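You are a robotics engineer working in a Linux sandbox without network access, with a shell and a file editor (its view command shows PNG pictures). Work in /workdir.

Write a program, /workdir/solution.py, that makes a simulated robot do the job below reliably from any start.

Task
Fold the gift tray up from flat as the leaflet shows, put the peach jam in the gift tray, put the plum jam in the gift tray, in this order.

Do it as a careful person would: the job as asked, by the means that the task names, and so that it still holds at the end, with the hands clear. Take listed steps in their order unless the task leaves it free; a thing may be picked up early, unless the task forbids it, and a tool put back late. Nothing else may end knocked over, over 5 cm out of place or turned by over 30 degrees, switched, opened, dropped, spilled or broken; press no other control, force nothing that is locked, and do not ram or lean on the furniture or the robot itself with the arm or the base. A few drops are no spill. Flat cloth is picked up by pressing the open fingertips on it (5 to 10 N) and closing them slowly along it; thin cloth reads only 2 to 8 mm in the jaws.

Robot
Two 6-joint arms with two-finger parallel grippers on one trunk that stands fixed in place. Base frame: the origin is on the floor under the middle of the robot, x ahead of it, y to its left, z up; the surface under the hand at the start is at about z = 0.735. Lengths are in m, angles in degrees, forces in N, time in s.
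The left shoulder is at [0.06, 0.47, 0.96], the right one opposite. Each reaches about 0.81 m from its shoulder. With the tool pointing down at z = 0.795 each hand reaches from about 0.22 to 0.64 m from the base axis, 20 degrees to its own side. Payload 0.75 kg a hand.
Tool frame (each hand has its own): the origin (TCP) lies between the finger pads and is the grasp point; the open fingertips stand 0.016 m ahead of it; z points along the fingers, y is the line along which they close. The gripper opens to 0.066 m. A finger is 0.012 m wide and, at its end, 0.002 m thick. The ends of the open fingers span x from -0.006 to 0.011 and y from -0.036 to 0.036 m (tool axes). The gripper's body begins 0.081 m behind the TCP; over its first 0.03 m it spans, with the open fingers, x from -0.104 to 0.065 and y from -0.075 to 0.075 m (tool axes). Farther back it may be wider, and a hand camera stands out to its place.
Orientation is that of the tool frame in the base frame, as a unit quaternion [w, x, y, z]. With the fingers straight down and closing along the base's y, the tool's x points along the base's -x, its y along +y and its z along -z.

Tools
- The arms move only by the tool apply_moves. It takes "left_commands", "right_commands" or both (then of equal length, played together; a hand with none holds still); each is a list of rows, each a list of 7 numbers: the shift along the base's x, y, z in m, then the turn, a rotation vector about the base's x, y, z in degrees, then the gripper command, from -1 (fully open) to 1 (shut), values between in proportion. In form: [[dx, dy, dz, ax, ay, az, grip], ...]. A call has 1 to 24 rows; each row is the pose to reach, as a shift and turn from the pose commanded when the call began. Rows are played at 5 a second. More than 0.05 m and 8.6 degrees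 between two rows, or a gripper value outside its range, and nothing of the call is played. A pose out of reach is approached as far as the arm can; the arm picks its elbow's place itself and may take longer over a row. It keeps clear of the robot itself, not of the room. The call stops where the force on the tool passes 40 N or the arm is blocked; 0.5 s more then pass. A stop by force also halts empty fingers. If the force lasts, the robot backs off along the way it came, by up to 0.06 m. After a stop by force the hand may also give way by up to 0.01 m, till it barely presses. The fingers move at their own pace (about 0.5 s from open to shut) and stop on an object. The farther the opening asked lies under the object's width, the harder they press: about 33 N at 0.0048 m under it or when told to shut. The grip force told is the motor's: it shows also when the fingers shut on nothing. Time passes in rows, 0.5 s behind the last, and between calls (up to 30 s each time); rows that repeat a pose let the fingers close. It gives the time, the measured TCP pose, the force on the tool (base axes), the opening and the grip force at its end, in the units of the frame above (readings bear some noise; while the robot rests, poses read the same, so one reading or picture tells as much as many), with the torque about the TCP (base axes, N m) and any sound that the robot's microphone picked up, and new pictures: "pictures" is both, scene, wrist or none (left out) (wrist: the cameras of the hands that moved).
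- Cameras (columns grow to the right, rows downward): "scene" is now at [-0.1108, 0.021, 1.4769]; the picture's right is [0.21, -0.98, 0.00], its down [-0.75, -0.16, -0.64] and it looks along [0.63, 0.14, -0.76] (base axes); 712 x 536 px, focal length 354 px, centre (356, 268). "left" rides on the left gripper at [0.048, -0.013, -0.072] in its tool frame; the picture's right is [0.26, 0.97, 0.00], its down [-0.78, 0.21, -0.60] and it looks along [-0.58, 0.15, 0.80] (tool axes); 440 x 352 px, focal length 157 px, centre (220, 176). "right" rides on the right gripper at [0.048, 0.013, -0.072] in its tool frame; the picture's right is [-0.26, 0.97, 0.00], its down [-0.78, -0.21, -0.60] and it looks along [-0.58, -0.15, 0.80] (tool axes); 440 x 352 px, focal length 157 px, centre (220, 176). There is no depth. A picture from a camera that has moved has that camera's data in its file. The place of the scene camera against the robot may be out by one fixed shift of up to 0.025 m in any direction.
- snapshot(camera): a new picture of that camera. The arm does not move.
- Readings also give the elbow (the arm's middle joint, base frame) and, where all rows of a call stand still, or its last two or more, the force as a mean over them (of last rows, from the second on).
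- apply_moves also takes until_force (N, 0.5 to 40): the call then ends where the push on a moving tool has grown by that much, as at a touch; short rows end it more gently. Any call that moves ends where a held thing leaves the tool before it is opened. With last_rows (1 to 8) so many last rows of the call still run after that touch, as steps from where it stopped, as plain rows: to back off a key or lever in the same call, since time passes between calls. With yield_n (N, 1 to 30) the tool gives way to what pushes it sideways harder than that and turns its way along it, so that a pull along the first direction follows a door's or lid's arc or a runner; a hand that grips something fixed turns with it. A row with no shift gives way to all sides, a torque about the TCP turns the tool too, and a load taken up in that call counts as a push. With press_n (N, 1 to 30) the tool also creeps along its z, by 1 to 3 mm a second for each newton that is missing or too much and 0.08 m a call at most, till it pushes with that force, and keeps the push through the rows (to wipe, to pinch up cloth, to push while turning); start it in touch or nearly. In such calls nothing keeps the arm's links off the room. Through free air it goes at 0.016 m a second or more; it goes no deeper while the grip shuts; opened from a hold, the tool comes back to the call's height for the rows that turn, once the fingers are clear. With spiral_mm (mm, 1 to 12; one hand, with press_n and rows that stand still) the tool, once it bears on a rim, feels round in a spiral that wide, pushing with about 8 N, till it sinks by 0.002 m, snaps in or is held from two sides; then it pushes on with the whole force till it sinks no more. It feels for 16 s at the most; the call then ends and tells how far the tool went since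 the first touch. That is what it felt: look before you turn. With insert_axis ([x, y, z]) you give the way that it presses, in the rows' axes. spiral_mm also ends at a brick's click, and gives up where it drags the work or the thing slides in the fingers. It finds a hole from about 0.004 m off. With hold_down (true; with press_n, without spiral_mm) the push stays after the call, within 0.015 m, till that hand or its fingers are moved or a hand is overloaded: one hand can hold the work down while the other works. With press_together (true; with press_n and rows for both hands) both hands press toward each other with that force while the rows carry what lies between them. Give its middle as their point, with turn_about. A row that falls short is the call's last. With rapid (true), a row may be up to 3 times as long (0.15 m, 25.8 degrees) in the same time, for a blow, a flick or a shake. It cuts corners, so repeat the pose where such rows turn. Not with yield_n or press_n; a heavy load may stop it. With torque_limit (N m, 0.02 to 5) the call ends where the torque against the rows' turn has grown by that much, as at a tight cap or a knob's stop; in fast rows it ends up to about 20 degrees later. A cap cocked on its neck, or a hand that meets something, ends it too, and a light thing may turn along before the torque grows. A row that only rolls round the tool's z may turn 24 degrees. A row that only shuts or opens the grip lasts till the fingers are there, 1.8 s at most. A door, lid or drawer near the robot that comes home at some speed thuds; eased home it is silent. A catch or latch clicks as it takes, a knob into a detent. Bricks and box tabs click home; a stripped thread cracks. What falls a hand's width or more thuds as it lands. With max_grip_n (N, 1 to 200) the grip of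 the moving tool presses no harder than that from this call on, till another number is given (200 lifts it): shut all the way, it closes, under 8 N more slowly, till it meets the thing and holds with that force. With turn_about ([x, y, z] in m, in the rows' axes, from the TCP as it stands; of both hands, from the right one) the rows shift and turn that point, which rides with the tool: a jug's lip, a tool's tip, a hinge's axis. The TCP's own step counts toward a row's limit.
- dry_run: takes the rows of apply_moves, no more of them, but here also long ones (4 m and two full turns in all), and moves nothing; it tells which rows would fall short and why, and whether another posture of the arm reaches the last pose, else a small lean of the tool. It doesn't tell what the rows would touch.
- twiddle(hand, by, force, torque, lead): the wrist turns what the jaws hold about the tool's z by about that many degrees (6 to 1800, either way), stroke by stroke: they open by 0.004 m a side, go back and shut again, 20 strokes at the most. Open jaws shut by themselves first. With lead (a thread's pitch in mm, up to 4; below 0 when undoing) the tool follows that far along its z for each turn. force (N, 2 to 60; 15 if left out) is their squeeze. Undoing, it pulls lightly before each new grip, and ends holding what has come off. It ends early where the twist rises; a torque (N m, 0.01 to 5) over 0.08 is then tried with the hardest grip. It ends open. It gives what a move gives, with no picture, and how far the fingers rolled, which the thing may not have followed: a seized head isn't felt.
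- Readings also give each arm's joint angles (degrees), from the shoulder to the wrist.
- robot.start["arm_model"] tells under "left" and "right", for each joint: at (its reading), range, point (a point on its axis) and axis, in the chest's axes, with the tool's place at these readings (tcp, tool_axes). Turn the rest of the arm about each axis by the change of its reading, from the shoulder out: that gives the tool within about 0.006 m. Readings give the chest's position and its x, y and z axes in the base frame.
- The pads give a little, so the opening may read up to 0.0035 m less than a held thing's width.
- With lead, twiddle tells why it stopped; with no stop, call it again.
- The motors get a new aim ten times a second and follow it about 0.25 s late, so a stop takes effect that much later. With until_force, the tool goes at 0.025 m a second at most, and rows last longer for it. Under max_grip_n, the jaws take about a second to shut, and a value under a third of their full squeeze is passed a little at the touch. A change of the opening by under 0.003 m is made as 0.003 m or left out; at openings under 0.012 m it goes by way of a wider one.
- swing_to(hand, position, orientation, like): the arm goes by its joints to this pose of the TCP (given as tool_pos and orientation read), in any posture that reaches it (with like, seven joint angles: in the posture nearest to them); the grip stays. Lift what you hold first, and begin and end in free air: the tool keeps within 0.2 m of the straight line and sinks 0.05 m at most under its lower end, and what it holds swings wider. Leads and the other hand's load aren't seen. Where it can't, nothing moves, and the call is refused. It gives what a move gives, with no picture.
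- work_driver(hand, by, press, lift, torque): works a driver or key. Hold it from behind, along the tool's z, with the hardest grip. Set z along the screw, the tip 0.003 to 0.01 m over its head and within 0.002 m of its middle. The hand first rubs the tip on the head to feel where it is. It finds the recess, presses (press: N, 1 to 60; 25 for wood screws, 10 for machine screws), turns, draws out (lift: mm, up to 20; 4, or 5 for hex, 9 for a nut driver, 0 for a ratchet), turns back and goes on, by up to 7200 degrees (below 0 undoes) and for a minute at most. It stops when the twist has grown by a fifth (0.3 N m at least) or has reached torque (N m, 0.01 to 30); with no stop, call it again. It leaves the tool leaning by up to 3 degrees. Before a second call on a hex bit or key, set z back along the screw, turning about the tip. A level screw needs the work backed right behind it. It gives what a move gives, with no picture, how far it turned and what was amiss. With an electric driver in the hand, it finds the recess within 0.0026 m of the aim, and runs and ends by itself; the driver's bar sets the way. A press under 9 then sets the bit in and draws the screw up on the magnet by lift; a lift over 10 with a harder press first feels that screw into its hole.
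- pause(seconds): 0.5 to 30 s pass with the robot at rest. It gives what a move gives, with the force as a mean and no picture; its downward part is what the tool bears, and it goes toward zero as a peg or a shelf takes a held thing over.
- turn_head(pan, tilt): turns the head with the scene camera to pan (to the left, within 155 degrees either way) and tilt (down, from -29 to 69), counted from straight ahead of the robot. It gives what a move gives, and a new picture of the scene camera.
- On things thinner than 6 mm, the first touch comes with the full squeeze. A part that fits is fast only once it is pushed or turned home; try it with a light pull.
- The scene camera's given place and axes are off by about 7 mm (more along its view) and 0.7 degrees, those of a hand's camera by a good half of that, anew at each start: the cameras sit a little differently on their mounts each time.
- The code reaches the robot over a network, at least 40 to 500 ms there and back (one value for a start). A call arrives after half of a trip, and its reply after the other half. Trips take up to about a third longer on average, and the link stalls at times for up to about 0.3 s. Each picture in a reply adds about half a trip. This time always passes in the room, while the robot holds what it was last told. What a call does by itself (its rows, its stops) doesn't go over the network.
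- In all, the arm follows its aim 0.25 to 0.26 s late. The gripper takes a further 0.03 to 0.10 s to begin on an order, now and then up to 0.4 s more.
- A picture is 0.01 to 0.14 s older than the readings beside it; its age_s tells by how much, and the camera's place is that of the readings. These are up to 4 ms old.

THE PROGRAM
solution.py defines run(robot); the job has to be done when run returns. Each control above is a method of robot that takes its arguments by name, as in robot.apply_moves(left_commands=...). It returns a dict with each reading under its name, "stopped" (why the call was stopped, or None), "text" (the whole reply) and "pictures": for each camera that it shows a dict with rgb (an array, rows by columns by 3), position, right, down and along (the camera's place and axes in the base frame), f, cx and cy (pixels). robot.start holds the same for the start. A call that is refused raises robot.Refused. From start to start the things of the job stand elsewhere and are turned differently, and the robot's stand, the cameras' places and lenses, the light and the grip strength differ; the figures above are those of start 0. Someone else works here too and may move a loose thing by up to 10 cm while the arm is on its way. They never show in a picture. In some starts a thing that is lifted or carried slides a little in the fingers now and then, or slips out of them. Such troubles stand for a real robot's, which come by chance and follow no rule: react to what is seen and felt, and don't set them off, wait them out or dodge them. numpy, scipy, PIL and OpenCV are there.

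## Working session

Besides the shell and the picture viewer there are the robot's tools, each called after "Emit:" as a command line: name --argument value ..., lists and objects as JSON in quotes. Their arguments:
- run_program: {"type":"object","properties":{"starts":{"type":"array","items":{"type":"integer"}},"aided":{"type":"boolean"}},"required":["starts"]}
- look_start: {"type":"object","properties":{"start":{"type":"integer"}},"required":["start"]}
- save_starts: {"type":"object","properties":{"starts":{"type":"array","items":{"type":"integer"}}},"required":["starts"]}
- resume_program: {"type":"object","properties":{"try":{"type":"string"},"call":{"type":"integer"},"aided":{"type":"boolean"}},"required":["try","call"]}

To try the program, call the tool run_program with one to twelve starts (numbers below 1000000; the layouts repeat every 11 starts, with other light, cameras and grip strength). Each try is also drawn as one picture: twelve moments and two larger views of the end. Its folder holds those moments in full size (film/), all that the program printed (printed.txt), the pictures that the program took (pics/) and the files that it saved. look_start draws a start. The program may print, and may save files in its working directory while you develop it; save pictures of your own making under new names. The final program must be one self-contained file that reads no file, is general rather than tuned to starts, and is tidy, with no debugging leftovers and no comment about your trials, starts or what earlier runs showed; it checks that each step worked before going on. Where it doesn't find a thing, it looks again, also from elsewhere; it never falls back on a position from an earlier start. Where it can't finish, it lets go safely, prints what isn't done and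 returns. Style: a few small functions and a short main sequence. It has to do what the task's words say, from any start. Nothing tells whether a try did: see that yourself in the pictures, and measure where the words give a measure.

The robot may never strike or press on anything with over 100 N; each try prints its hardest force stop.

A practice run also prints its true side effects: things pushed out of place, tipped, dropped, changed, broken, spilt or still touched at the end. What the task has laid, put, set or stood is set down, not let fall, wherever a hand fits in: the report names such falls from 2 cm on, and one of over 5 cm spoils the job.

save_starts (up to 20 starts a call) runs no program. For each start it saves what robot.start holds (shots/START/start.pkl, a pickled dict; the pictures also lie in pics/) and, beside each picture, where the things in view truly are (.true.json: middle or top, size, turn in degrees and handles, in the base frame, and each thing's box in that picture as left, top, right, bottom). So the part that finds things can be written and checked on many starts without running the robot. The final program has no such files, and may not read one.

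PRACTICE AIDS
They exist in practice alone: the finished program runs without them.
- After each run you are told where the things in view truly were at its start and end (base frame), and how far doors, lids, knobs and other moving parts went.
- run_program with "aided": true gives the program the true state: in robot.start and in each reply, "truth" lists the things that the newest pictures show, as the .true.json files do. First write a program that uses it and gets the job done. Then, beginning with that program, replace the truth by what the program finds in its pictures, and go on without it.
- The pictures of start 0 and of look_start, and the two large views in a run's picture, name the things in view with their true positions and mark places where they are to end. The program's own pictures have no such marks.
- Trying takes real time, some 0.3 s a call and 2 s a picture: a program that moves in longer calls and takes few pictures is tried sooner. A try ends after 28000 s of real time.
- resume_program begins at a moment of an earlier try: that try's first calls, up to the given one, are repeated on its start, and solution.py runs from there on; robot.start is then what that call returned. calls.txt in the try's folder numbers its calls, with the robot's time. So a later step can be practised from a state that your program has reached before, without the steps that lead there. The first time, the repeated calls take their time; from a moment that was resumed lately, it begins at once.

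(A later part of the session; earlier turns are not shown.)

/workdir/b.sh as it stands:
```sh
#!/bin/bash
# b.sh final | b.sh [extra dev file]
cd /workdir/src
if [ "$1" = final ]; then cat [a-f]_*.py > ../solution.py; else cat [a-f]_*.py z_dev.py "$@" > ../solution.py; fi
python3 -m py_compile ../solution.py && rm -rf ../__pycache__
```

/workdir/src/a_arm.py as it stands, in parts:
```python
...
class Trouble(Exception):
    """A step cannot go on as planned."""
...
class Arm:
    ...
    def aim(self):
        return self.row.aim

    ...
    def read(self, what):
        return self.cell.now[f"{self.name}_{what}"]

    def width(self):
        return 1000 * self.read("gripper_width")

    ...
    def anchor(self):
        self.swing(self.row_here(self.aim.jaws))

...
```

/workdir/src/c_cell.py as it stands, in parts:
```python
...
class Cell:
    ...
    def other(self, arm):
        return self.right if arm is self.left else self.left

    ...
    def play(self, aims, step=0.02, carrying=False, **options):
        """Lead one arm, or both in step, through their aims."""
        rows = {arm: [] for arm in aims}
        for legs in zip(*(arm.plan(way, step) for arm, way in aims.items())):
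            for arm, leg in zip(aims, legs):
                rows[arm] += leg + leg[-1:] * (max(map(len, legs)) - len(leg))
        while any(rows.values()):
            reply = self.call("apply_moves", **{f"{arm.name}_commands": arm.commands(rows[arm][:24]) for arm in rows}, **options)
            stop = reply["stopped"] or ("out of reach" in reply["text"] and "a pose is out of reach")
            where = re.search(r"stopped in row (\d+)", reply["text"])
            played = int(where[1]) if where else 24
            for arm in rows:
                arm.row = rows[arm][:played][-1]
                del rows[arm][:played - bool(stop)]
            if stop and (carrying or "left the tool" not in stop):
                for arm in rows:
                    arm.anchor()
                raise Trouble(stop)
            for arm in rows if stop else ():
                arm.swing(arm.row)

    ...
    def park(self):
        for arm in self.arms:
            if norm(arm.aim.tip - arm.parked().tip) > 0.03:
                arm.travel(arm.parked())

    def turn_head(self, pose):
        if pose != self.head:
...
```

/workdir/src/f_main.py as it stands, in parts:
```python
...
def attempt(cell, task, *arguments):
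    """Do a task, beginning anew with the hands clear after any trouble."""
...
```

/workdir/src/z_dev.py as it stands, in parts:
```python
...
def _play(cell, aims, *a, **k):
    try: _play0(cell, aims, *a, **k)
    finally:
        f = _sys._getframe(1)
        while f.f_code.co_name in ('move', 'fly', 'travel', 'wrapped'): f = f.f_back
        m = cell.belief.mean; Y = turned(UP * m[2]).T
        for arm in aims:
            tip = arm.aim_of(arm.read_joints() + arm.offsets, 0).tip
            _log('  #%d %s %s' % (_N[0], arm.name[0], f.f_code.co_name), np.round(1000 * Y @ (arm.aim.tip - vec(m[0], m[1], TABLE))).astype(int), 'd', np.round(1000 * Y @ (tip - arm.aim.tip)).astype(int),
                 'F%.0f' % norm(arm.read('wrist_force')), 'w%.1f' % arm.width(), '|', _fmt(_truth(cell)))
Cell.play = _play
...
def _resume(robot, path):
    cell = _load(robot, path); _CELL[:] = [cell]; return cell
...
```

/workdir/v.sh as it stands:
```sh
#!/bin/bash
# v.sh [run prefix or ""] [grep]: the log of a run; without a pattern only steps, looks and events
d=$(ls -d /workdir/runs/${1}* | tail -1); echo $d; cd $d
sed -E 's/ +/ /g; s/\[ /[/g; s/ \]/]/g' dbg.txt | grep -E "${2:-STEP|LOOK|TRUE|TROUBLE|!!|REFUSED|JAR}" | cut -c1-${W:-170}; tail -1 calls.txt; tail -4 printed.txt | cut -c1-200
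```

```bash
cd /workdir; W=170 ./v.sh 071_start3 "." | sed -n 18,110p | cut -c1-150
```

```text
STEP #18 shove_blank
 #19 l approach [-158 70 80] d [1 -1 1] F5 w66.1 | (434 -99 -9) 
 #20 r approach [158 -70 80] d [1 -3 -2] F4 w66.1 | (434 -99 -9) 
 LOOK #23 slr pts 518 agr 0.95 (432 -101 -8) [1.1 0.7 3.9] [1.3 1.3 1.4]
 TRUE (434 -99 -9) 
 #24 l shove_blank [-134 67 2] d [1 1 2] F13 w0.0 | (434 -99 -9) 
 #24 r shove_blank [158 -118 2] d [2 -2 2] F15 w0.0 | (434 -99 -9) 
 #25 l shove_blank [-156 50 2] d [1 2 3] F2 w0.0 | (429 -83 -1) 
 #25 r shove_blank [156 -50 2] d [1 -2 6] F12 w0.0 | (429 -83 -1) 
 #26 l shove_blank [-163 56 80] d [0 1 -1] F6 w0.0 | (429 -82 -1) 
 #26 r shove_blank [163 -56 80] d [-1 -1 7] F6 w0.0 | (429 -82 -1) 
 LOOK #31 slr pts 437 agr 0.95 (426 -84 -0) [1.2 0.6 3.8] [1.4 1.5 1.2]
 TRUE (429 -82 -1) 
STEP #31 fold_wall right
 #32 r approach [-15 -96 81] d [0 2 1] F5 w60.0 | (429 -82 -1) 
 #33 l approach [-15 8 90] d [1 0 -1] F7 w0.0 | (429 -82 -1) 
 LOOK #36 srl pts 517 agr 0.97 (425 -83 -0) [1.4 -0. 3.9] [1.4 1.6 1.]
 TRUE (429 -82 -1) 
 #37 l fold_wall [-15 8 19] d [-1 2 -1] F4 w0.0 | (429 -82 -1) 
 #38 l fold_wall [-15 8 4] d [0 0 3] F22 w0.0 | (429 -84 -1) 
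 #39 r pry_wall [-15 -87 31] d [-2 0 -1] F3 w60.0 | (429 -84 -1) 
 #40 r pry_wall [-15 -87 16] d [-1 0 0] F4 w60.0 | (429 -84 -1) 
 #41 r pry_wall [-15 -87 8] d [-1 0 0] F10 w60.0 | (429 -84 -1) 
 #42 r pry_wall [-15 -87 8] d [-1 -6 -3] F14 w34.6 | (429 -84 -1) 
 #43 r pry_wall [-15 -93 6] d [1 -3 -1] F22 w26.2 | (430 -83 -0) 
 #44 r pry_wall [-15 -89 26] d [3 -9 -8] F21 w13.3 | (431 -80 -0) w-:16
 #45 r pry_wall [-15 -88 29] d [5 -8 -2] F21 w8.4 | (432 -79 1) w-:27
 #46 r pry_wall [-15 -85 34] d [2 13 5] F6 w0.0 | (432 -79 1) w-:9
 #47 r pry_wall [-15 -125 44] d [-1 0 -1] F12 w65.4 | (432 -79 1) w-:9
 #48 r pry_wall [-15 -107 75] d [-1 0 -1] F11 w59.7 | (432 -79 1) w-:9
 LOOK #50 sr pts 335 agr 0.96 (428 -79 2) w-:10 [1.4 -0. 3.9] [1.5 1.5 1.]
 TRUE (432 -79 1) w-:9
 #51 r pry_wall [-15 -88 35] d [-2 -2 -2] F5 w59.7 | (432 -79 1) w-:9
 #52 r pry_wall [-15 -88 20] d [-3 -2 -1] F10 w59.7 | (432 -79 1) w-:9
 #53 r pry_wall [-15 -88 12] d [-2 -2 -1] F18 w59.7 | (432 -79 1) w-:9
 #54 r pry_wall [-15 -88 12] d [0 -7 -7] F9 w21.7 | (432 -79 1) w-:10
 #55 r pry_wall [-15 -100 6] d [0 4 -1] F11 w19.8 | (432 -79 1) w-:9
 #56 r pry_wall [-15 -96 26] d [2 6 2] F9 w8.0 | (432 -79 1) w-:39
 #57 r pry_wall [-15 -94 29] d [2 6 1] F10 w6.8 | (432 -79 1) w-:43
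 #58 r pry_wall [-15 -92 34] d [2 5 -1] F12 w6.1 | (432 -79 1) w-:48
 #59 r pry_wall [-15 -77 50] d [0 3 -5] F16 w2.7 | (432 -80 1) w-:67
 #60 r pry_wall [-15 -77 50] d [0 4 -4] F14 w2.7 | (432 -80 1) w-:68
 #61 r pry_wall [-15 -117 60] d [3 3 1] F11 w65.7 | (432 -80 -0) w-:35
 #62 r pry_wall [-15 -107 75] d [0 -1 -1] F8 w59.7 | (432 -80 -0) w-:35
 LOOK #64 sr pts 325 agr 0.96 (428 -80 1) w-:36 [1.4 -0. 3.9] [1.5 1.6 0.8]
 TRUE (432 -80 -0) w-:35
 #65 r overfold_wall [25 -114 15] d [2 1 1] F11 w0.0 | (432 -80 0) w-:35
 #66 r overfold_wall [25 -18 18] d [6 -8 6] F31 w0.0 | (432 -79 1) w-:144 e+-:-19 e--:-19
 #68 r overfold_wall [25 -116 80] d [3 0 2] F12 w0.0 | (432 -79 1) w-:88 e+-:-19 e--:-19
 #69 l fold_wall [-18 6 89] d [0 1 1] F7 w0.0 | (433 -81 1) w-:88 e+-:-19 e--:-19
 LOOK #72 slr pts 536 agr 0.94 (429 -81 2) w-:88 e+-:-20 e--:-19 [1.4 -0.2 3.8] [1.5 1.8 0.7]
 TRUE (433 -81 1) w-:88 e+-:-19 e--:-19
STEP #72 fold_wall left
 #73 l approach [-15 96 81] d [1 0 -1] F5 w60.0 | (433 -81 1) w-:88 e+-:-19 e--:-19
 #74 r approach [-15 -8 90] d [1 3 2] F5 w0.0 | (433 -81 1) w-:88 e+-:-19 e--:-19
 LOOK #77 slr pts 482 agr 0.98 (430 -82 1) w-:88 e+-:-20 e--:-19 [1.5 0.1 3.6] [1.7 1.4 1.]
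 TRUE (433 -81 1) w-:88 e+-:-19 e--:-19
 #78 r fold_wall [-15 -8 19] d [1 0 1] F5 w0.0 | (433 -81 1) w-:88 e+-:-19 e--:-19
 #79 r fold_wall [-15 -8 4] d [1 0 0] F18 w0.0 | (433 -81 1) w-:76 e+-:-19 e--:-19
 #80 l pry_wall [-15 87 31] d [1 -1 0] F6 w60.0 | (433 -81 1) w-:76 e+-:-19 e--:-19
 #81 l pry_wall [-15 87 16] d [1 -1 0] F5 w60.0 | (433 -81 1) w-:76 e+-:-19 e--:-19
 #82 l pry_wall [-15 87 8] d [1 0 1] F14 w59.7 | (433 -81 1) w-:76 e+-:-19 e--:-19
 #83 l pry_wall [-15 87 8] d [2 6 -2] F16 w37.6 | (433 -81 1) w-:76 e+-:-19 e--:-19
 #84 l pry_wall [-15 92 6] d [2 1 0] F17 w31.9 | (433 -82 1) w-:76 e+-:-19 e--:-19
 #85 !! stopped in row 3 (right hand): the force on the tool passed its limit at 40 N (the readings are from after the stop); the commanded pose is no
 #86 l pry_wall [-10 95 6] d [1 2 -2] F11 w6.8 | (436 -90 1) w-:76 e+-:-19 e--:-19
TROUBLE #86 fold_wall stopped in row 3 (right hand): the force on the tool passed its limit at 40 N (the readings are from after the stop); the comman
TROUBLE #86 fold_tray stopped in row 3 (right hand): the force on the tool passed its limit at 40 N (the readings are from after the stop); the comman
 #87 l let_go [-10 103 85] d [0 1 0] F6 w26.6 | (436 -91 1) w-:76 e+-:-19 e--:-19
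 #88 r let_go [-15 -23 82] d [17 12 30] F6 w0.0 | (436 -91 1) w-:76 e+-:-19 e--:-19
STEP #88 fold_tray
 #89 l park [-59 503 245] d [-3 2 -3] F11 w65.7 | (436 -91 1) w-:76 e+-:-19 e--:-19
 #90 r park [-77 -337 245] d [13 10 26] F6 w66.1 | (436 -91 1) w-:76 e+-:-19 e--:-19
 LOOK #91 s pts 225 agr 0.97 (432 -90 1) w+:4 w-:88 e+-:-20 e--:-19 [1.5 0.1 3.6] [1.7 1.4 1.]
 TRUE (436 -91 1) w-:76 e+-:-19 e--:-19
STEP #91 fold_wall left
 #92 l approach [-15 96 81] d [-1 -2 2] F6 w59.7 | (436 -91 1) w-:76 e+-:-19 e--:-19
 #93 r approach [-15 -8 90] d [14 10 30] F5 w0.0 | (436 -91 1) w-:76 e+-:-19 e--:-19
 LOOK #96 slr pts 412 agr 0.98 (431 -90 1) w-:88 e+-:-20 e--:-20 [0.7 -0.5 3.7] [2. 1.4 0.9]
 TRUE (436 -91 1) w-:76 e+-:-19 e--:-19
 #97 r fold_wall [-15 -8 19] d [13 10 26] F6 w0.0 | (436 -91 1) w-:76 e+-:-19 e--:-19
 #98 r fold_wall [-15 -8 4] d [0 -1 2] F6 w0.0 | (436 -91 1) w-:76 e+-:-19 e--:-19
 #99 l pry_wall [-15 87 31] d [-1 -1 1] F5 w59.7 | (436 -91 1) w-:76 e+-:-19 e--:-19
 #100 l pry_wall [-15 87 16] d [-1 -1 0] F6 w59.7 | (436 -91 1) w-:76 e+-:-19 e--:-19
 #101 l pry_wall [-15 87 8] d [-2 1 -3] F9 w59.7 | (436 -91 1) w-:76 e+-:-19 e--:-19
 #102 l pry_wall [-15 87 8] d [-2 5 -5] F15 w46.4 | (436 -91 1) w-:75 e+-:-19 e--:-19
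 #103 l pry_wall [-15 87 7] d [0 -1 -5] F21 w30.8 | (438 -99 1) w-:75 e+-:-19 e--:-19
 #104 l pry_wall [-15 83 27] d [-3 -14 10] F7 w0.0 | (438 -106 1) w-:75 e+-:-19 e--:-19
 #105 l pry_wall [-15 123 37] d [0 -1 0] F19 w66.1 | (438 -106 1) w-:75 e+-:-19 e--:-19
 #106 l pry_wall [-15 107 75] d [-1 0 1] F18 w60.0 | (438 -106 1) w-:75 e+-:-19 e--:-19
 LOOK #108 sl pts 289 agr 0.97 (434 -105 1) w+:2 w-:88 e+-:-20 e--:-20 [0.7 -0.9 4.1] [1.9 1.4 0.9]
 TRUE (438 -106 1) w-:75 e+-:-19 e--:-19
 #109 l pry_wall [-15 87 31] d [0 3 -4] F8 w60.0 | (438 -106 1) w-:75 e+-:-19 e--:-18
```

```bash
cd /workdir; W=220 ./v.sh 071_start1 "." | awk '/pack_jar/{f=1} f' | head -60; W=220 ./v.sh 071_start1 "." | grep -E "pry|fold_wall" | head -50 | cut -c1-120
```

```text
STEP #248 pack_jar peach
 #249 l park [-471 35 245] d [13 5 24] F9 w65.8 | (334 -55 -89) w+:89 w-:90 e++:90 e+-:90 e-+:90 e--:90 o+:90 t+:90 i+:89 o-:90 t-:89 i-:90
 #250 r park [369 18 245] d [-2 -2 -1] F7 w66.0 | (334 -55 -89) w+:89 w-:90 e++:90 e+-:90 e-+:90 e--:90 o+:90 t+:90 i+:89 o-:90 t-:89 i-:90
 LOOK #251 s pts 157 agr 0.94 (335 -53 -89) w+:87 w-:90 e++:83 e+-:83 e-+:81 e--:80 o+:88 t+:87 i+:93 o-:88 t-:86 i-:93 [-0. -0.4 -3.2] [2.8 0.4 -1.9]
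 TRUE (334 -55 -89) w+:89 w-:90 e++:90 e+-:90 e-+:90 e--:90 o+:90 t+:90 i+:89 o-:90 t-:89 i-:90
 JAR #252 peach scene [630 249 812] true [0.624, 0.245, 0.782] tilt 0
 #253 l pick_jar [-301 287 110] d [12 4 23] F5 w65.8 | (334 -55 -89) w+:89 w-:90 e++:90 e+-:90 e-+:90 e--:90 o+:90 t+:90 i+:89 o-:90 t-:89 i-:90
 JAR #254 peach left [630 247 816] true [0.624, 0.245, 0.782] tilt 0
 #255 l pick_jar [-292 305 49] d [13 3 22] F4 w65.8 | (334 -55 -89) w+:89 w-:90 e++:90 e+-:90 e-+:90 e--:90 o+:90 t+:90 i+:89 o-:90 t-:89 i-:90
 #256 l pick_jar [-292 305 49] d [12 3 20] F8 w44.4 | (334 -55 -89) w+:89 w-:90 e++:90 e+-:90 e-+:90 e--:90 o+:90 t+:90 i+:89 o-:90 t-:89 i-:90
 #257 l pack_jar [42 2 114] d [10 8 20] F3 w44.2 | (334 -55 -89) w+:89 w-:90 e++:90 e+-:90 e-+:90 e--:90 o+:90 t+:90 i+:89 o-:90 t-:89 i-:90
 LOOK #259 sl pts 171 agr 0.95 (335 -53 -89) w+:87 w-:91 e++:83 e+-:83 e-+:81 e--:80 o+:88 t+:87 i+:93 o-:88 t-:86 i-:93 [0.2 0.3 -3.2] [2.8 0.4 -2.]
 TRUE (334 -55 -89) w+:89 w-:90 e++:90 e+-:90 e-+:90 e--:90 o+:90 t+:90 i+:89 o-:90 t-:89 i-:90
 #260 l pack_jar [42 2 112] d [13 9 23] F2 w44.2 | (334 -55 -89) w+:89 w-:90 e++:90 e+-:90 e-+:90 e--:90 o+:90 t+:90 i+:89 o-:90 t-:89 i-:90
 #261 l set_down [42 2 57] d [8 5 17] F6 w44.2 | (334 -55 -89) w+:89 w-:90 e++:90 e+-:90 e-+:90 e--:90 o+:90 t+:90 i+:89 o-:90 t-:89 i-:90
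 #262 l set_down [42 2 40] d [10 6 20] F17 w44.2 | (334 -55 -89) w+:89 w-:90 e++:90 e+-:90 e-+:90 e--:90 o+:90 t+:90 i+:89 o-:90 t-:89 i-:90
 #263 l set_down [42 2 40] d [9 6 19] F9 w64.0 | (334 -55 -89) w+:89 w-:90 e++:90 e+-:90 e-+:90 e--:90 o+:90 t+:90 i+:89 o-:90 t-:89 i-:90
 #264 l set_down [42 2 112] d [13 8 24] F4 w64.0 | (334 -55 -89) w+:89 w-:90 e++:90 e+-:90 e-+:90 e--:90 o+:90 t+:90 i+:89 o-:90 t-:89 i-:90
 #265 l park [-472 37 245] d [11 6 25] F7 w64.0 | (334 -55 -89) w+:89 w-:90 e++:90 e+-:90 e-+:90 e--:90 o+:90 t+:90 i+:89 o-:90 t-:89 i-:90
 LOOK #266 s pts 159 agr 0.83 (335 -53 -89) w+:87 w-:91 e++:83 e+-:83 e-+:81 e--:80 o+:88 t+:87 i+:93 o-:88 t-:86 i-:93 [0.2 0.2 -3.2] [2.8 0.4 -2.]
 TRUE (334 -55 -89) w+:89 w-:90 e++:90 e+-:90 e-+:90 e--:90 o+:90 t+:90 i+:89 o-:90 t-:89 i-:90
 LOOK #268 s pts 170 agr 0.85 (334 -52 -89) w+:89 w-:91 e++:83 e+-:83 e-+:81 e--:80 o+:88 t+:86 i+:93 o-:88 t-:86 i-:93 [0.2 0.2 -3.2] [2.8 0.4 -2.]
 TRUE (334 -55 -89) w+:89 w-:90 e++:90 e+-:90 e-+:90 e--:90 o+:90 t+:90 i+:89 o-:90 t-:89 i-:90
 LOOK #270 s pts 154 agr 0.84 (335 -56 -89) w+:89 w-:91 e++:83 e+-:83 e-+:81 e--:82 o+:90 t+:88 i+:93 o-:86 t-:86 i-:93 [0.2 0.3 -3.2] [2.8 0.4 -2.]
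 TRUE (334 -55 -89) w+:89 w-:90 e++:90 e+-:90 e-+:90 e--:90 o+:90 t+:90 i+:89 o-:90 t-:89 i-:90
 LOOK #272 s pts 156 agr 0.84 (335 -51 -89) w+:90 w-:91 e++:83 e+-:83 e-+:81 e--:80 o+:89 t+:88 i+:93 o-:88 t-:86 i-:93 [0.2 0.3 -3.2] [2.8 0.4 -2.]
 TRUE (334 -55 -89) w+:89 w-:90 e++:90 e+-:90 e-+:90 e--:90 o+:90 t+:90 i+:89 o-:90 t-:89 i-:90
TROUBLE #272 pack_jar the tray is not to be seen
STEP #272 pack_jar peach
 LOOK #274 s pts 154 agr 0.84 (333 -54 -89) w+:89 w-:91 e++:83 e+-:83 e-+:81 e--:80 o+:90 t+:88 i+:93 o-:87 t-:86 i-:93 [0.2 0.3 -3.2] [2.8 0.4 -2.]
 TRUE (334 -55 -89) w+:89 w-:90 e++:90 e+-:90 e-+:90 e--:90 o+:90 t+:90 i+:89 o-:90 t-:89 i-:90
 LOOK #276 s pts 175 agr 0.85 (332 -54 -89) w+:90 w-:83 e++:83 e+-:83 e-+:81 e--:80 o+:90 t+:88 i+:93 o-:86 t-:86 i-:93 [0.2 0.3 -3.2] [2.8 0.4 -2.]
 TRUE (334 -55 -89) w+:89 w-:90 e++:90 e+-:90 e-+:90 e--:90 o+:90 t+:90 i+:89 o-:90 t-:89 i-:90
 LOOK #278 s pts 156 agr 0.85 (333 -57 -89) w+:90 w-:91 e++:83 e+-:83 e-+:81 e--:80 o+:91 t+:89 i+:93 o-:86 t-:86 i-:93 [0.2 0.3 -3.2] [2.8 0.4 -2.]
 TRUE (334 -55 -89) w+:89 w-:90 e++:90 e+-:90 e-+:90 e--:90 o+:90 t+:90 i+:89 o-:90 t-:89 i-:90
 LOOK #280 s pts 161 agr 0.84 (333 -53 -89) w+:90 w-:83 e++:83 e+-:83 e-+:81 e--:80 o+:90 t+:87 i+:93 o-:87 t-:86 i-:93 [0.2 0.3 -3.2] [2.8 0.4 -2.]
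 TRUE (334 -55 -89) w+:89 w-:90 e++:90 e+-:90 e-+:90 e--:90 o+:90 t+:90 i+:89 o-:90 t-:89 i-:90
TROUBLE #280 pack_jar the tray is not to be seen
STEP #280 pack_jar peach
 LOOK #282 s pts 161 agr 0.83 (330 -54 -89) w+:90 w-:83 e++:83 e+-:83 e-+:81 e--:80 o+:90 t+:86 i+:93 o-:87 t-:86 i-:93 [0.2 0.3 -3.2] [2.8 0.4 -2.]
 TRUE (334 -55 -89) w+:89 w-:90 e++:90 e+-:90 e-+:90 e--:90 o+:90 t+:90 i+:89 o-:90 t-:89 i-:90
 LOOK #284 s pts 170 agr 0.85 (328 -53 -89) w+:90 w-:91 e++:83 e+-:83 e-+:81 e--:80 o+:89 t+:89 i+:93 o-:88 t-:86 i-:93 [0.2 0.3 -3.2] [2.8 0.4 -2.]
 TRUE (334 -55 -89) w+:89 w-:90 e++:90 e+-:90 e-+:90 e--:90 o+:90 t+:90 i+:89 o-:90 t-:89 i-:90
 LOOK #286 s pts 160 agr 0.85 (333 -57 -89) w+:90 w-:92 e++:83 e+-:83 e-+:81 e--:80 o+:91 t+:89 i+:93 o-:85 t-:86 i-:93 [0.2 0.3 -3.2] [2.8 0.4 -2.]
 TRUE (334 -55 -89) w+:89 w-:90 e++:90 e+-:90 e-+:90 e--:90 o+:90 t+:90 i+:89 o-:90 t-:89 i-:90
 LOOK #288 s pts 154 agr 0.84 (331 -52 -89) w+:90 w-:91 e++:83 e+-:83 e-+:81 e--:80 o+:90 t+:89 i+:93 o-:88 t-:86 i-:93 [0.2 0.3 -3.2] [2.8 0.4 -2.]
 TRUE (334 -55 -89) w+:89 w-:90 e++:90 e+-:90 e-+:90 e--:90 o+:90 t+:90 i+:89 o-:90 t-:89 i-:90
TROUBLE #288 pack_jar the tray is not to be seen
STEP #288 pack_jar peach
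 LOOK #290 s pts 154 agr 0.84 (329 -54 -89) w+:90 w-:91 e++:83 e+-:83 e-+:81 e--:80 o+:90 t+:89 i+:93 o-:87 t-:86 i-:93 [0.2 0.3 -3.2] [2.8 0.4 -2.]
 TRUE (334 -55 -89) w+:89 w-:90 e++:90 e+-:90 e-+:90 e--:90 o+:90 t+:90 i+:89 o-:90 t-:89 i-:90
 LOOK #292 s pts 173 agr 0.84 (327 -53 -89) w+:91 w-:77 e++:83 e+-:83 e-+:81 e--:80 o+:90 t+:89 i+:93 o-:88 t-:87 i-:93 [0.2 0.3 -3.2] [2.8 0.4 -2.]
 TRUE (334 -55 -89) w+:89 w-:90 e++:90 e+-:90 e-+:90 e--:90 o+:90 t+:90 i+:89 o-:90 t-:89 i-:90
 LOOK #294 s pts 155 agr 0.84 (331 -57 -89) w+:90 w-:92 e++:83 e+-:83 e-+:81 e--:83 o+:91 t+:90 i+:93 o-:86 t-:86 i-:93 [0.2 0.3 -3.2] [2.8 0.4 -2.]
 TRUE (334 -55 -89) w+:89 w-:90 e++:90 e+-:90 e-+:90 e--:90 o+:90 t+:90 i+:89 o-:90 t-:89 i-:90
 LOOK #296 s pts 156 agr 0.85 (330 -52 -89) w+:91 w-:92 e++:83 e+-:83 e-+:81 e--:80 o+:90 t+:90 i+:93 o-:88 t-:86 i-:93 [0.2 0.3 -3.2] [2.8 0.4 -2.]
 TRUE (334 -55 -89) w+:89 w-:90 e++:90 e+-:90 e-+:90 e--:90 o+:90 t+:90 i+:89 o-:90 t-:89 i-:90
TROUBLE #296 pack_jar the tray is not to be seen
STEP #296 pack_jar peach
 LOOK #298 s pts 158 agr 0.84 (326 -54 -89) w+:91 w-:91 e++:83 e+-:83 e-+:81 e--:80 o+:90 t+:90 i+:93 o-:88 t-:86 i-:93 [0.2 0.3 -3.2] [2.8 0.4 -2.]
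STEP #45 fold_wall right
 #51 l fold_wall [-15 8 19] d [0 3 -5] F9 w0.0 | (425 -79 1) 
 #52 l fold_wall [-15 8 4] d [2 -1 2] F28 w0.0 | (426 -80 1) 
 #53 r pry_wall [-15 -87 31] d [-1 0 -1] F4 w59.8 | (426 -80 1) 
 #54 r pry_wall [-15 -87 16] d [-1 -1 -2] F6 w59.8 | (426 -80 1) 
 #55 r pry_wall [-15 -87 8] d [-2 -1 0] F10 w59.5 | (426 -80 1) 
 #56 r pry_wall [-15 -87 8] d [-1 -8 -4] F17 w32.3 | (426 -80 1) 
 #57 r pry_wall [-15 -94 5] d [0 -4 -2] F24 w24.0 | (426 -79 2) 
 #58 r pry_wall [-15 -90 25] d [2 -7 -7] F17 w16.6 | (427 -77 2) w-:17
 #59 r pry_wall [-15 -89 29] d [4 -6 -4] F17 w13.3 | (428 -75 3) w-:25
 #60 r pry_wall [-15 -86 34] d [0 12 5] F6 w0.0 | (428 -75 3) w-:9
 #61 r pry_wall [-15 -126 44] d [0 0 -3] F11 w66.0 | (428 -75 3) w-:9
 #62 r pry_wall [-15 -107 75] d [1 -1 -2] F8 w60.0 | (428 -75 3) w-:9
 #65 r pry_wall [-15 -88 35] d [-1 0 -1] F4 w60.0 | (428 -75 3) w-:9
 #66 r pry_wall [-15 -88 20] d [0 0 0] F4 w60.0 | (428 -75 3) w-:9
 #67 r pry_wall [-15 -88 12] d [-1 -1 -1] F11 w59.8 | (428 -75 3) w-:9
 #68 r pry_wall [-15 -88 12] d [0 -9 -7] F10 w19.8 | (428 -75 3) w-:10
 #69 r pry_wall [-15 -101 5] d [0 4 -1] F12 w19.6 | (428 -75 3) w-:9
 #70 r pry_wall [-15 -97 25] d [0 3 -1] F11 w9.0 | (428 -75 3) w-:35
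 #71 r pry_wall [-15 -95 29] d [0 4 0] F11 w7.5 | (428 -75 3) w-:41
 #72 r pry_wall [-15 -93 34] d [0 6 0] F10 w5.8 | (428 -75 3) w-:48
 #73 r pry_wall [-15 -78 49] d [0 6 -2] F12 w2.7 | (428 -75 3) w-:71
 #74 r pry_wall [-15 -78 49] d [0 7 -1] F12 w2.7 | (428 -75 3) w-:72
 #75 r pry_wall [-15 -118 59] d [1 2 0] F11 w66.0 | (428 -75 3) w-:38
 #76 r pry_wall [-15 -107 75] d [1 1 -1] F7 w60.0 | (428 -75 3) w-:38
 #79 r overfold_wall [25 -113 17] d [1 0 -2] F10 w0.0 | (428 -75 3) w-:38
 #80 r overfold_wall [25 -18 18] d [5 -7 8] F29 w0.0 | (428 -75 3) w-:145 e+-:-21 e--:-21
 #82 r overfold_wall [25 -117 80] d [-1 1 0] F13 w0.0 | (429 -74 3) w-:89 e+-:-24 e--:-24
 #83 l fold_wall [-18 5 89] d [1 2 1] F5 w0.0 | (429 -76 4) w-:89 e+-:-24 e--:-24
STEP #86 fold_wall left
 #92 r fold_wall [-15 -8 19] d [0 2 1] F4 w0.0 | (429 -76 4) w-:89 e+-:-24 e--:-24
 #93 r fold_wall [-15 -8 4] d [-2 1 1] F20 w0.0 | (429 -76 4) w-:77 e+-:-24 e--:-24
 #94 l pry_wall [-15 87 31] d [-2 -2 3] F4 w60.1 | (429 -76 4) w-:77 e+-:-24 e--:-24
 #95 l pry_wall [-15 87 16] d [-2 -1 1] F4 w60.1 | (429 -76 4) w-:77 e+-:-24 e--:-24
 #96 l pry_wall [-15 87 8] d [-4 0 -1] F18 w60.1 | (429 -76 4) w-:77 e+-:-24 e--:-24
 #97 l pry_wall [-15 87 8] d [-3 4 -2] F19 w47.3 | (429 -76 4) w-:77 e+-:-24 e--:-24
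 #98 l pry_wall [-15 87 7] d [-1 1 -1] F18 w39.8 | (430 -77 3) w-:78 e+-:-24 e--:-24
 #99 l pry_wall [-15 83 27] d [3 5 -11] F13 w28.3 | (432 -82 2) w+:12 w-:78 e+-:-24 e--:-24
 #100 l pry_wall [-15 81 30] d [5 6 -10] F14 w24.1 | (433 -83 2) w+:18 w-:78 e+-:-24 e--:-24
 #101 l pry_wall [-15 79 35] d [5 -9 15] F7 w1.9 | (434 -84 1) w+:66 w-:78 e+-:-24 e--:-24
 #102 l pry_wall [-15 119 45] d [-1 0 0] F16 w65.7 | (434 -84 1) w+:31 w-:78 e+-:-24 e--:-24
 #103 l pry_wall [-15 107 75] d [0 0 1] F17 w59.7 | (434 -84 1) w+:31 w-:78 e+-:-24 e--:-24
 #106 l overfold_wall [25 117 10] d [2 1 0] F12 w0.0 | (434 -84 1) w+:31 w-:78 e+-:-24 e--:-24
 #108 l overfold_wall [25 18 18] d [7 7 7] F34 w0.0 | (434 -85 1) w+:145 w-:78 e++:-21 e+-:-24 e-+:-21 e--:-24
 #110 l overfold_wall [25 116 80] d [-1 0 2] F14 w0.0 | (434 -85 1) w+:87 w-:78 e++:-14 e+-:-24 e-+:-14 e--:-24
 #111 r fold_wall [-19 -1 89] d [-1 0 1] F6 w0.0 | (433 -84 1) w+:87 w-:78 e++:-14 e+-:-24 e-+:-14 e--:-24
```

```bash
cd /workdir; W=220 ./v.sh 071_start1 "." | grep -B14 -A6 "!! stopped" | cut -c1-190; W=220 ./v.sh 071_start1 | head -24; cat runs/071_start1/printed.txt | cut -c1-200
```

```text
 #10 r shove_blank [53 -177 2] d [0 -1 0] F5 w0.0 | (464 -81 -64) 
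 #12 l shove_blank [-156 50 2] d [1 0 6] F11 w0.0 | (437 -95 -7) 
 #12 r shove_blank [156 -50 2] d [0 0 5] F13 w0.0 | (437 -95 -7) 
 #13 l shove_blank [-163 56 80] d [0 -1 7] F6 w0.0 | (437 -95 -7) 
 #13 r shove_blank [163 -56 80] d [-1 1 8] F6 w0.0 | (437 -95 -7) 
 LOOK #18 slr pts 449 agr 0.94 (439 -94 -6) [0.3 0.3 -3.1] [2.3 0.5 -2.]
 TRUE (437 -95 -7) 
STEP #18 shove_blank
 #19 l approach [-158 70 80] d [2 -1 -2] F4 w66.0 | (437 -95 -7) 
 #20 r approach [158 -70 80] d [-3 -2 0] F4 w65.7 | (437 -95 -7) 
 LOOK #23 slr pts 536 agr 0.95 (438 -94 -6) [0.4 0.2 -3.1] [2.5 0.4 -2.1]
 TRUE (437 -95 -7) 
 #24 l shove_blank [-131 68 2] d [2 1 1] F7 w0.0 | (437 -95 -7) 
 #24 r shove_blank [168 -107 2] d [1 -2 2] F24 w0.0 | (437 -95 -7) 
 #25 !! stopped in row 3 (left hand): the force on the tool passed its limit at 40 N (the readings are from after the stop); the commanded pose is now the measured one
 #27 l shove_blank [-128 66 4] d [0 0 0] F8 w0.0 | (436 -94 -6) 
 #27 r shove_blank [166 -98 4] d [2 -3 0] F7 w0.0 | (436 -94 -6) 
TROUBLE #27 shove_blank stopped in row 3 (left hand): the force on the tool passed its limit at 40 N (the readings are from after the stop); the commanded pose is now the measured one
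TROUBLE #27 fold_tray stopped in row 3 (left hand): the force on the tool passed its limit at 40 N (the readings are from after the stop); the commanded pose is now the measured one
 #28 l let_go [-132 74 83] d [1 -2 1] F6 w0.0 | (436 -94 -6) 
 #29 r let_go [151 -107 80] d [0 1 4] F6 w0.0 | (436 -94 -6) 
--
 #217 l grip_wall [-30 -57 25] d [0 1 0] F6 w2.1 | (332 -51 -90) w+:88 w-:90 e++:83 e+-:80 e-+:90 e--:90 o-:89 t-:89 i-:90
 #218 l raise_flap [-30 -57 55] d [0 1 -2] F8 w1.8 | (333 -50 -89) w+:88 w-:90 e++:83 e+-:80 e-+:90 e--:90 o-:89 t-:89 i-:90
 #219 r raise_flap [192 -12 21] d [0 -1 -1] F7 w66.0 | (333 -50 -89) w+:88 w-:90 e++:83 e+-:80 e-+:90 e--:90 o-:89 t-:89 i-:90
 #220 r raise_flap [167 -12 27] d [1 1 -2] F7 w66.0 | (333 -51 -89) w+:88 w-:90 e++:83 e+-:80 e-+:90 e--:90 o-:89 t-:89 i-:90
 #221 l raise_flap [-30 -57 25] d [0 1 -1] F16 w1.8 | (333 -50 -89) w+:88 w-:90 e++:83 e+-:80 e-+:90 e--:90 o+:6 t+:3 i+:2 o-:90 t-:89 i-:90
 #222 r raise_flap [61 -12 99] d [2 1 -2] F10 w66.0 | (333 -50 -89) w+:88 w-:90 e++:89 e+-:89 e-+:90 e--:90 o+:86 t+:6 i+:5 o-:89 t-:89 i-:90
 #224 r raise_flap [43 -12 91] d [3 0 -3] F13 w52.6 | (333 -50 -89) w+:88 w-:90 e++:90 e+-:90 e-+:90 e--:90 o+:90 t+:40 i+:12 o-:89 t-:89 i-:90
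 #226 r raise_flap [134 -12 139] d [0 0 0] F10 w66.0 | (333 -50 -89) w+:88 w-:90 e++:85 e+-:87 e-+:90 e--:90 o+:50 t+:20 o-:89 t-:89 i-:90
 #227 r fold_end [195 0 98] d [-1 2 -1] F4 w60.0 | (333 -50 -89) w+:88 w-:90 e++:85 e+-:87 e-+:90 e--:90 o+:50 t+:20 o-:89 t-:89 i-:90
 #228 l slide_tray [-30 -57 25] d [0 1 -1] F18 w1.8 | (333 -50 -89) w+:88 w-:90 e++:85 e+-:87 e-+:90 e--:90 o+:50 t+:20 o-:89 t-:89 i-:90
 LOOK #230 sr pts 249 agr 0.90 (334 -49 -90) w+:87 w-:91 e++:83 e+-:83 e-+:80 e--:79 o+:52 t+:19 o-:87 t-:86 i-:93 [0.1 -0.4 -3.3] [2.8 0.3 -1.7]
 TRUE (333 -50 -89) w+:88 w-:90 e++:85 e+-:87 e-+:90 e--:90 o+:50 t+:20 o-:89 t-:89 i-:90
 #231 r roll_flap [184 0 63] d [1 1 0] F5 w60.0 | (333 -50 -89) w+:88 w-:90 e++:85 e+-:87 e-+:90 e--:90 o+:50 t+:20 o-:89 t-:89 i-:90
 #232 r roll_flap [82 0 15] d [0 0 -3] F10 w36.7 | (333 -50 -89) w+:88 w-:90 e++:90 e+-:90 e-+:90 e--:90 o+:90 t+:99 i+:56 o-:89 t-:89 i-:90
 #233 !! stopped in row 9 (right hand): the held thing left the tool; the commanded pose is now the measured one
 #235 r roll_flap [95 0 15] d [-1 -2 -2] F13 w15.8 | (332 -52 -90) w+:88 w-:90 e++:90 e+-:90 e-+:90 e--:90 o+:90 t+:80 i+:101 o-:89 t-:89 i-:90
 #236 !! heard: click, click
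 #236 r seat_tabs [90 0 26] d [1 1 0] F13 w18.7 | (332 -52 -90) w+:89 w-:90 e++:90 e+-:90 e-+:90 e--:90 o+:90 t+:80 i+:99 o-:90 t-:89 i-:90
 #237 r seat_tabs [90 0 26] d [1 0 0] F2 w8.5 | (332 -52 -90) w+:89 w-:90 e++:90 e+-:90 e-+:90 e--:90 o+:90 t+:81 i+:100 o-:90 t-:89 i-:90
 #238 r seat_tabs [90 0 26] d [1 1 1] F1 w8.5 | (332 -53 -90) w+:89 w-:90 e++:90 e+-:90 e-+:90 e--:90 o+:90 t+:81 i+:100 o-:90 t-:89 i-:90
 #239 r seat_tabs [90 0 12] d [0 1 13] F37 w8.5 | (332 -52 -90) w+:89 w-:90 e++:90 e+-:90 e-+:90 e--:90 o+:90 t+:81 i+:100 o-:90 t-:89 i-:90
/workdir/runs/071_start1
STEP #2 fold_tray
 LOOK #4 s pts 276 agr 0.96 (480 -63 -64) [0. 0. 0.] [0. 0. 0.]
 TRUE (464 -81 -64) 
STEP #4 shove_blank
 LOOK #9 slr pts 524 agr 0.98 (467 -79 -64) [-0.1 0.2 -3.5] [2.2 0. -1.6]
 TRUE (464 -81 -64) 
 LOOK #18 slr pts 449 agr 0.94 (439 -94 -6) [0.3 0.3 -3.1] [2.3 0.5 -2.]
 TRUE (437 -95 -7) 
STEP #18 shove_blank
 LOOK #23 slr pts 536 agr 0.95 (438 -94 -6) [0.4 0.2 -3.1] [2.5 0.4 -2.1]
 TRUE (437 -95 -7) 
 #25 !! stopped in row 3 (left hand): the force on the tool passed its limit at 40 N (the readings are from after the stop); the commanded pose is now the measured one
TROUBLE #27 shove_blank stopped in row 3 (left hand): the force on the tool passed its limit at 40 N (the readings are from after the stop); the commanded pose is now the measured one
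TROUBLE #27 fold_tray stopped in row 3 (left hand): the force on the tool passed its limit at 40 N (the readings are from after the stop); the commanded pose is now the measured one
STEP #29 fold_tray
 LOOK #32 s pts 280 agr 0.95 (437 -93 -6) [0.4 0.2 -3.1] [2.5 0.4 -2.1]
 TRUE (436 -94 -6) 
STEP #32 shove_blank
 LOOK #37 slr pts 532 agr 0.95 (437 -93 -6) [0.3 0.2 -3.1] [2.6 0.3 -2.3]
 TRUE (436 -94 -6) 
 LOOK #45 slr pts 438 agr 0.93 (427 -78 2) [0.5 -0.1 -3.2] [2.6 0.5 -2.5]
 TRUE (425 -79 1) 
STEP #45 fold_wall right
Beginning anew: stopped in row 3 (left hand): the force on the tool passed its limit at 40 N (the readings are from after the stop); the commanded pose is now the measured one
Beginning anew: the tray is not to be seen
Beginning anew: the tray is not to be seen
Beginning anew: the tray is not to be seen
Beginning anew: the tray is not to be seen
Beginning anew: the tray is not to be seen
Beginning anew: the tray is not to be seen
Not done: put the peach jam in the tray; put the plum jam in the tray
```

```bash
cd /workdir; W=220 ./v.sh 071_start1 "." | grep -B3 -A8 "#239 " | cut -c1-190;  W=220 ./v.sh 071_start1 "." | sed -n '/#240 /,/STEP #248/p' | cut -c1-150
```

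```text
 #236 r seat_tabs [90 0 26] d [1 1 0] F13 w18.7 | (332 -52 -90) w+:89 w-:90 e++:90 e+-:90 e-+:90 e--:90 o+:90 t+:80 i+:99 o-:90 t-:89 i-:90
 #237 r seat_tabs [90 0 26] d [1 0 0] F2 w8.5 | (332 -52 -90) w+:89 w-:90 e++:90 e+-:90 e-+:90 e--:90 o+:90 t+:81 i+:100 o-:90 t-:89 i-:90
 #238 r seat_tabs [90 0 26] d [1 1 1] F1 w8.5 | (332 -53 -90) w+:89 w-:90 e++:90 e+-:90 e-+:90 e--:90 o+:90 t+:81 i+:100 o-:90 t-:89 i-:90
 #239 r seat_tabs [90 0 12] d [0 1 13] F37 w8.5 | (332 -52 -90) w+:89 w-:90 e++:90 e+-:90 e-+:90 e--:90 o+:90 t+:81 i+:100 o-:90 t-:89 i-:90
 #240 r seat_tabs [90 0 12] d [4 -2 -5] F6 w23.6 | (332 -52 -90) w+:89 w-:90 e++:90 e+-:90 e-+:90 e--:90 o+:90 t+:81 i+:98 o-:90 t-:89 i-:90
 #241 r press_ridge [88 0 64] d [1 -1 0] F4 w0.0 | (332 -51 -90) w+:89 w-:90 e++:90 e+-:90 e-+:90 e--:90 o+:90 t+:81 i+:98 o-:90 t-:89 i-:90
 #242 r press_ridge [88 0 81] d [1 -1 1] F7 w0.0 | (332 -51 -90) w+:89 w-:90 e++:90 e+-:90 e-+:90 e--:90 o+:89 t+:90 i+:89 o-:90 t-:89 i-:90
 #243 r fold_end [152 -12 98] d [0 2 2] F9 w40.0 | (332 -51 -90) w+:89 w-:90 e++:90 e+-:90 e-+:90 e--:90 o+:90 t+:90 i+:89 o-:90 t-:89 i-:90
 #244 l release_wall [-30 -58 25] d [5 3 3] F4 w33.8 | (334 -55 -89) w+:89 w-:90 e++:90 e+-:90 e-+:90 e--:90 o+:90 t+:90 i+:89 o-:90 t-:89 i-:90
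 #245 l release_wall [-30 -58 90] d [14 6 24] F6 w33.8 | (334 -55 -89) w+:89 w-:90 e++:90 e+-:90 e-+:90 e--:90 o+:90 t+:90 i+:89 o-:90 t-:89 i-:90
 LOOK #248 slr pts 271 agr 0.93 (335 -52 -89) w+:87 w-:90 e++:83 e+-:83 e-+:80 e--:80 o+:87 t+:86 i+:93 o-:88 t-:86 i-:93 [-0.1 -0.4 -3.2] [2.8 0.4 -1.9]
 TRUE (334 -55 -89) w+:89 w-:90 e++:90 e+-:90 e-+:90 e--:90 o+:90 t+:90 i+:89 o-:90 t-:89 i-:90
 #240 r seat_tabs [90 0 12] d [4 -2 -5] F6 w23.6 | (332 -52 -90) w+:89 w-:90 e++:90 e+-:90 e-+:90 e--:90 o+:90 t+:81 i+:98 o-:90 t-:89 i-:90
 #241 r press_ridge [88 0 64] d [1 -1 0] F4 w0.0 | (332 -51 -90) w+:89 w-:90 e++:90 e+-:90 e-+:90 e--:90 o+:90 t+:81 i+:98 o-:90 t-:89 i-:90
 #242 r press_ridge [88 0 81] d [1 -1 1] F7 w0.0 | (332 -51 -90) w+:89 w-:90 e++:90 e+-:90 e-+:90 e--:90 o+:89 t+:90 i+:89 o-:90 t-:89 i-:90
 #243 r fold_end [152 -12 98] d [0 2 2] F9 w40.0 | (332 -51 -90) w+:89 w-:90 e++:90 e+-:90 e-+:90 e--:90 o+:90 t+:90 i+:89 o-:90 t-:89 i-:90
 #244 l release_wall [-30 -58 25] d [5 3 3] F4 w33.8 | (334 -55 -89) w+:89 w-:90 e++:90 e+-:90 e-+:90 e--:90 o+:90 t+:90 i+:89 o-:90 t-:89 i-:90
 #245 l release_wall [-30 -58 90] d [14 6 24] F6 w33.8 | (334 -55 -89) w+:89 w-:90 e++:90 e+-:90 e-+:90 e--:90 o+:90 t+:90 i+:89 o-:90 t-:89 i-:90
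 LOOK #248 slr pts 271 agr 0.93 (335 -52 -89) w+:87 w-:90 e++:83 e+-:83 e-+:80 e--:80 o+:87 t+:86 i+:93 o-:88 t-:86 i-:93 [-0.1 -0.4 -3.2] [2.8 0.4 -1
 TRUE (334 -55 -89) w+:89 w-:90 e++:90 e+-:90 e-+:90 e--:90 o+:90 t+:90 i+:89 o-:90 t-:89 i-:90
STEP #248 pack_jar peach
```

```bash
cd /workdir; python3 - <<'E'
import re
p='src/z_dev.py'; s=open(p).read()
s=s.replace("""'F%.0f' % norm(arm.read('wrist_force')), 'w%.1f' % arm.width(), '|',""","""'F%.0f' % norm(arm.read('wrist_force')), 'w%.1f' % arm.width(), ('hold %s' % np.round(Y @ cell.other(arm).read('wrist_force')).astype(int)) if len(aims) == 1 and cell.other(arm).aim.resting else '', '|',""")
open(p,'w').write(s)
p='src/c_cell.py'; s=open(p).read()
s=s.replace("""                for arm in rows:
                    arm.anchor()
                raise Trouble(stop)
            for arm in rows if stop else ():
""","""                for arm in self.arms:
                    arm.anchor()
                raise Trouble(stop)
            for arm in self.arms if stop else ():
""")
open(p,'w').write(s)
E
cat > /tmp/x.py <<'E'
def run(robot):
    cell=_resume(robot,'/workdir/runs/071_start2/state059.pkl')
    attempt(cell, fold_wall, cell.left)
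E
./b.sh /tmp/x.py; sed -n 60,75p runs/071_start2/calls.txt
```

```text
60 112.5 s apply_moves
61 116.3 s apply_moves
62 116.4 s snapshot
63 116.6 s snapshot
64 116.7 s snapshot
65 118.6 s apply_moves
66 120.6 s apply_moves
67 122.0 s apply_moves
68 122.8 s apply_moves
69 123.8 s apply_moves
70 129.4 s apply_moves
71 130.9 s apply_moves
72 131.7 s swing_to
73 133.5 s apply_moves
74 136.0 s apply_moves
75 140.0 s apply_moves
```

Emit:
resume_program --try "071_start2" --call 59 --aided true

```text
start 2: the program ran to its end; ended at 291 s after 113 calls; force stops 4, the hardest at 40 N; side effects: none; picture: runs/072_start2/film.png
truly, at the start (base frame, m): gift tray middle [0.418, -0.121, 0.736], turned 35.0 degrees; peach jam middle [0.396, 0.23, 0.782], turned -37.0 degrees; gift tray inside top [0.416, -0.118, 0.738], turned 35.0 degrees; plum jam middle [0.475, 0.308, 0.782], turned -57.0 degrees; small jam board middle [0.436, 0.269, 0.741], turned -45.0 degrees; gift tray left back ear middle [0.278, -0.12, 0.736], turned to 0.0 degrees (shut 90.0, open 0.0); gift tray left outer wall middle [0.32, -0.19, 0.736], turned to 0.0 degrees (shut 90.0, open 0.0); gift tray left wall top middle [0.296, -0.207, 0.736], turned to -0.0 degrees (shut 90.0, open 0.0); gift tray back wall middle [0.37, -0.053, 0.736], turned to -0.0 degrees (shut 90.0, open 0.0); gift tray left inner wall middle [0.272, -0.224, 0.736], turned to -0.0 degrees (shut 90.0, open 0.0); gift tray right back ear middle [0.465, 0.012, 0.736], turned to -0.0 degrees (shut 90.0, open 0.0); gift tray left front ear middle [0.372, -0.254, 0.736], turned to -0.0 degrees (shut 90.0, open 0.0); gift tray front wall middle [0.466, -0.189, 0.736], turned to -0.0 degrees (shut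 90.0, open 0.0); gift tray right inner wall middle [0.565, -0.017, 0.736], turned to -0.0 degrees (shut 90.0, open 0.0); gift tray right outer wall middle [0.516, -0.051, 0.736], turned to 0.0 degrees (shut 90.0, open 0.0); gift tray right wall top middle [0.541, -0.034, 0.736], turned to -0.0 degrees (shut 90.0, open 0.0)
truly, at the end (base frame, m): gift tray middle [0.435, -0.09, 0.736], turned -2.0 degrees; peach jam middle [0.396, 0.23, 0.782], turned -37.0 degrees; gift tray inside top [0.436, -0.086, 0.738], turned -2.0 degrees; plum jam middle [0.475, 0.308, 0.782], turned -57.0 degrees; gift tray front wall middle [0.434, -0.155, 0.762], turned to 72.5 degrees (shut 90.0, open 0.0); gift tray back wall middle [0.437, -0.031, 0.763], turned to 83.5 degrees (shut 90.0, open 0.0); gift tray right back ear middle [0.552, -0.032, 0.761], turned to -4.8 degrees (shut 90.0, open 0.0); gift tray left front ear middle [0.32, -0.158, 0.758], turned to -17.5 degrees (shut 90.0, open 0.0); gift tray left outer wall middle [0.316, -0.087, 0.737], turned to 0.1 degrees (shut 90.0, open 0.0); gift tray left back ear middle [0.323, -0.026, 0.761], turned to -4.8 degrees (shut 90.0, open 0.0); gift tray right front ear middle [0.547, -0.165, 0.758], turned to -17.5 degrees (shut 90.0, open 0.0); gift tray left wall top middle [0.286, -0.086, 0.737], turned to -0.1 degrees (shut 90.0, open 0.0); gift tray right outer wall middle [0.555, -0.094, 0.737], turned to 0.1 degrees (shut 90.0, open 0.0); gift tray left inner wall middle [0.256, -0.085, 0.737], turned to -0.1 degrees (shut 90.0, open 0.0); gift tray right wall top middle [0.585, -0.095, 0.737], turned to -0.2 degrees (shut 90.0, open 0.0); gift tray right inner wall middle [0.615, -0.096, 0.737], turned to 0.1 degrees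 (shut 90.0, open 0.0)
truly, parts that move: gift tray left back ear turns from 90 (shut) to 0 (open) degrees: 0 at the start, -17.4 to 0.3 on the way, -4.8 at the end; gift tray left outer wall turns from 90 (shut) to 0 (open) degrees: 0 at the start, 0 to 1 on the way, 0.1 at the end; gift tray left wall top turns from 90 (shut) to 0 (open) degrees: -0 at the start, -0.1 to 0.1 on the way, -0.1 at the end; gift tray back wall turns from 90 (shut) to 0 (open) degrees: -0 at the start, -0 to 142.5 on the way, 83.5 at the end; gift tray left inner wall turns from 90 (shut) to 0 (open) degrees: -0 at the start, -0.1 to -0 on the way, -0.1 at the end; gift tray right back ear turns from 90 (shut) to 0 (open) degrees: -0 at the start, -17.4 to 0.2 on the way, -4.8 at the end; gift tray left front ear turns from 90 (shut) to 0 (open) degrees: -0 at the start, -39.4 to -0 on the way, -17.5 at the end; gift tray front wall turns from 90 (shut) to 0 (open) degrees: -0 at the start, -0 to 149.6 on the way, 72.5 at the end
Beginning anew: stopped in row 2 (right hand): the force on the tool passed its limit at 40 N (the readings are from after the stop); the commanded pose is now the measured one
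Beginning anew: stopped in row 2 (right hand): the force on the tool passed its limit at 40 N (the readings are from after the stop); the commanded pose is now the measured one
Beginning anew: stopped in row 7 (right hand): the force on the tool passed its limit at 40 N (the readings are from after the stop); the commanded pose is now the measured one
Beginning anew: stopped in row 8 (right hand): the force on the tool passed its limit at 40 N (the readings are from after the stop); the commanded pose is now the measured one
```

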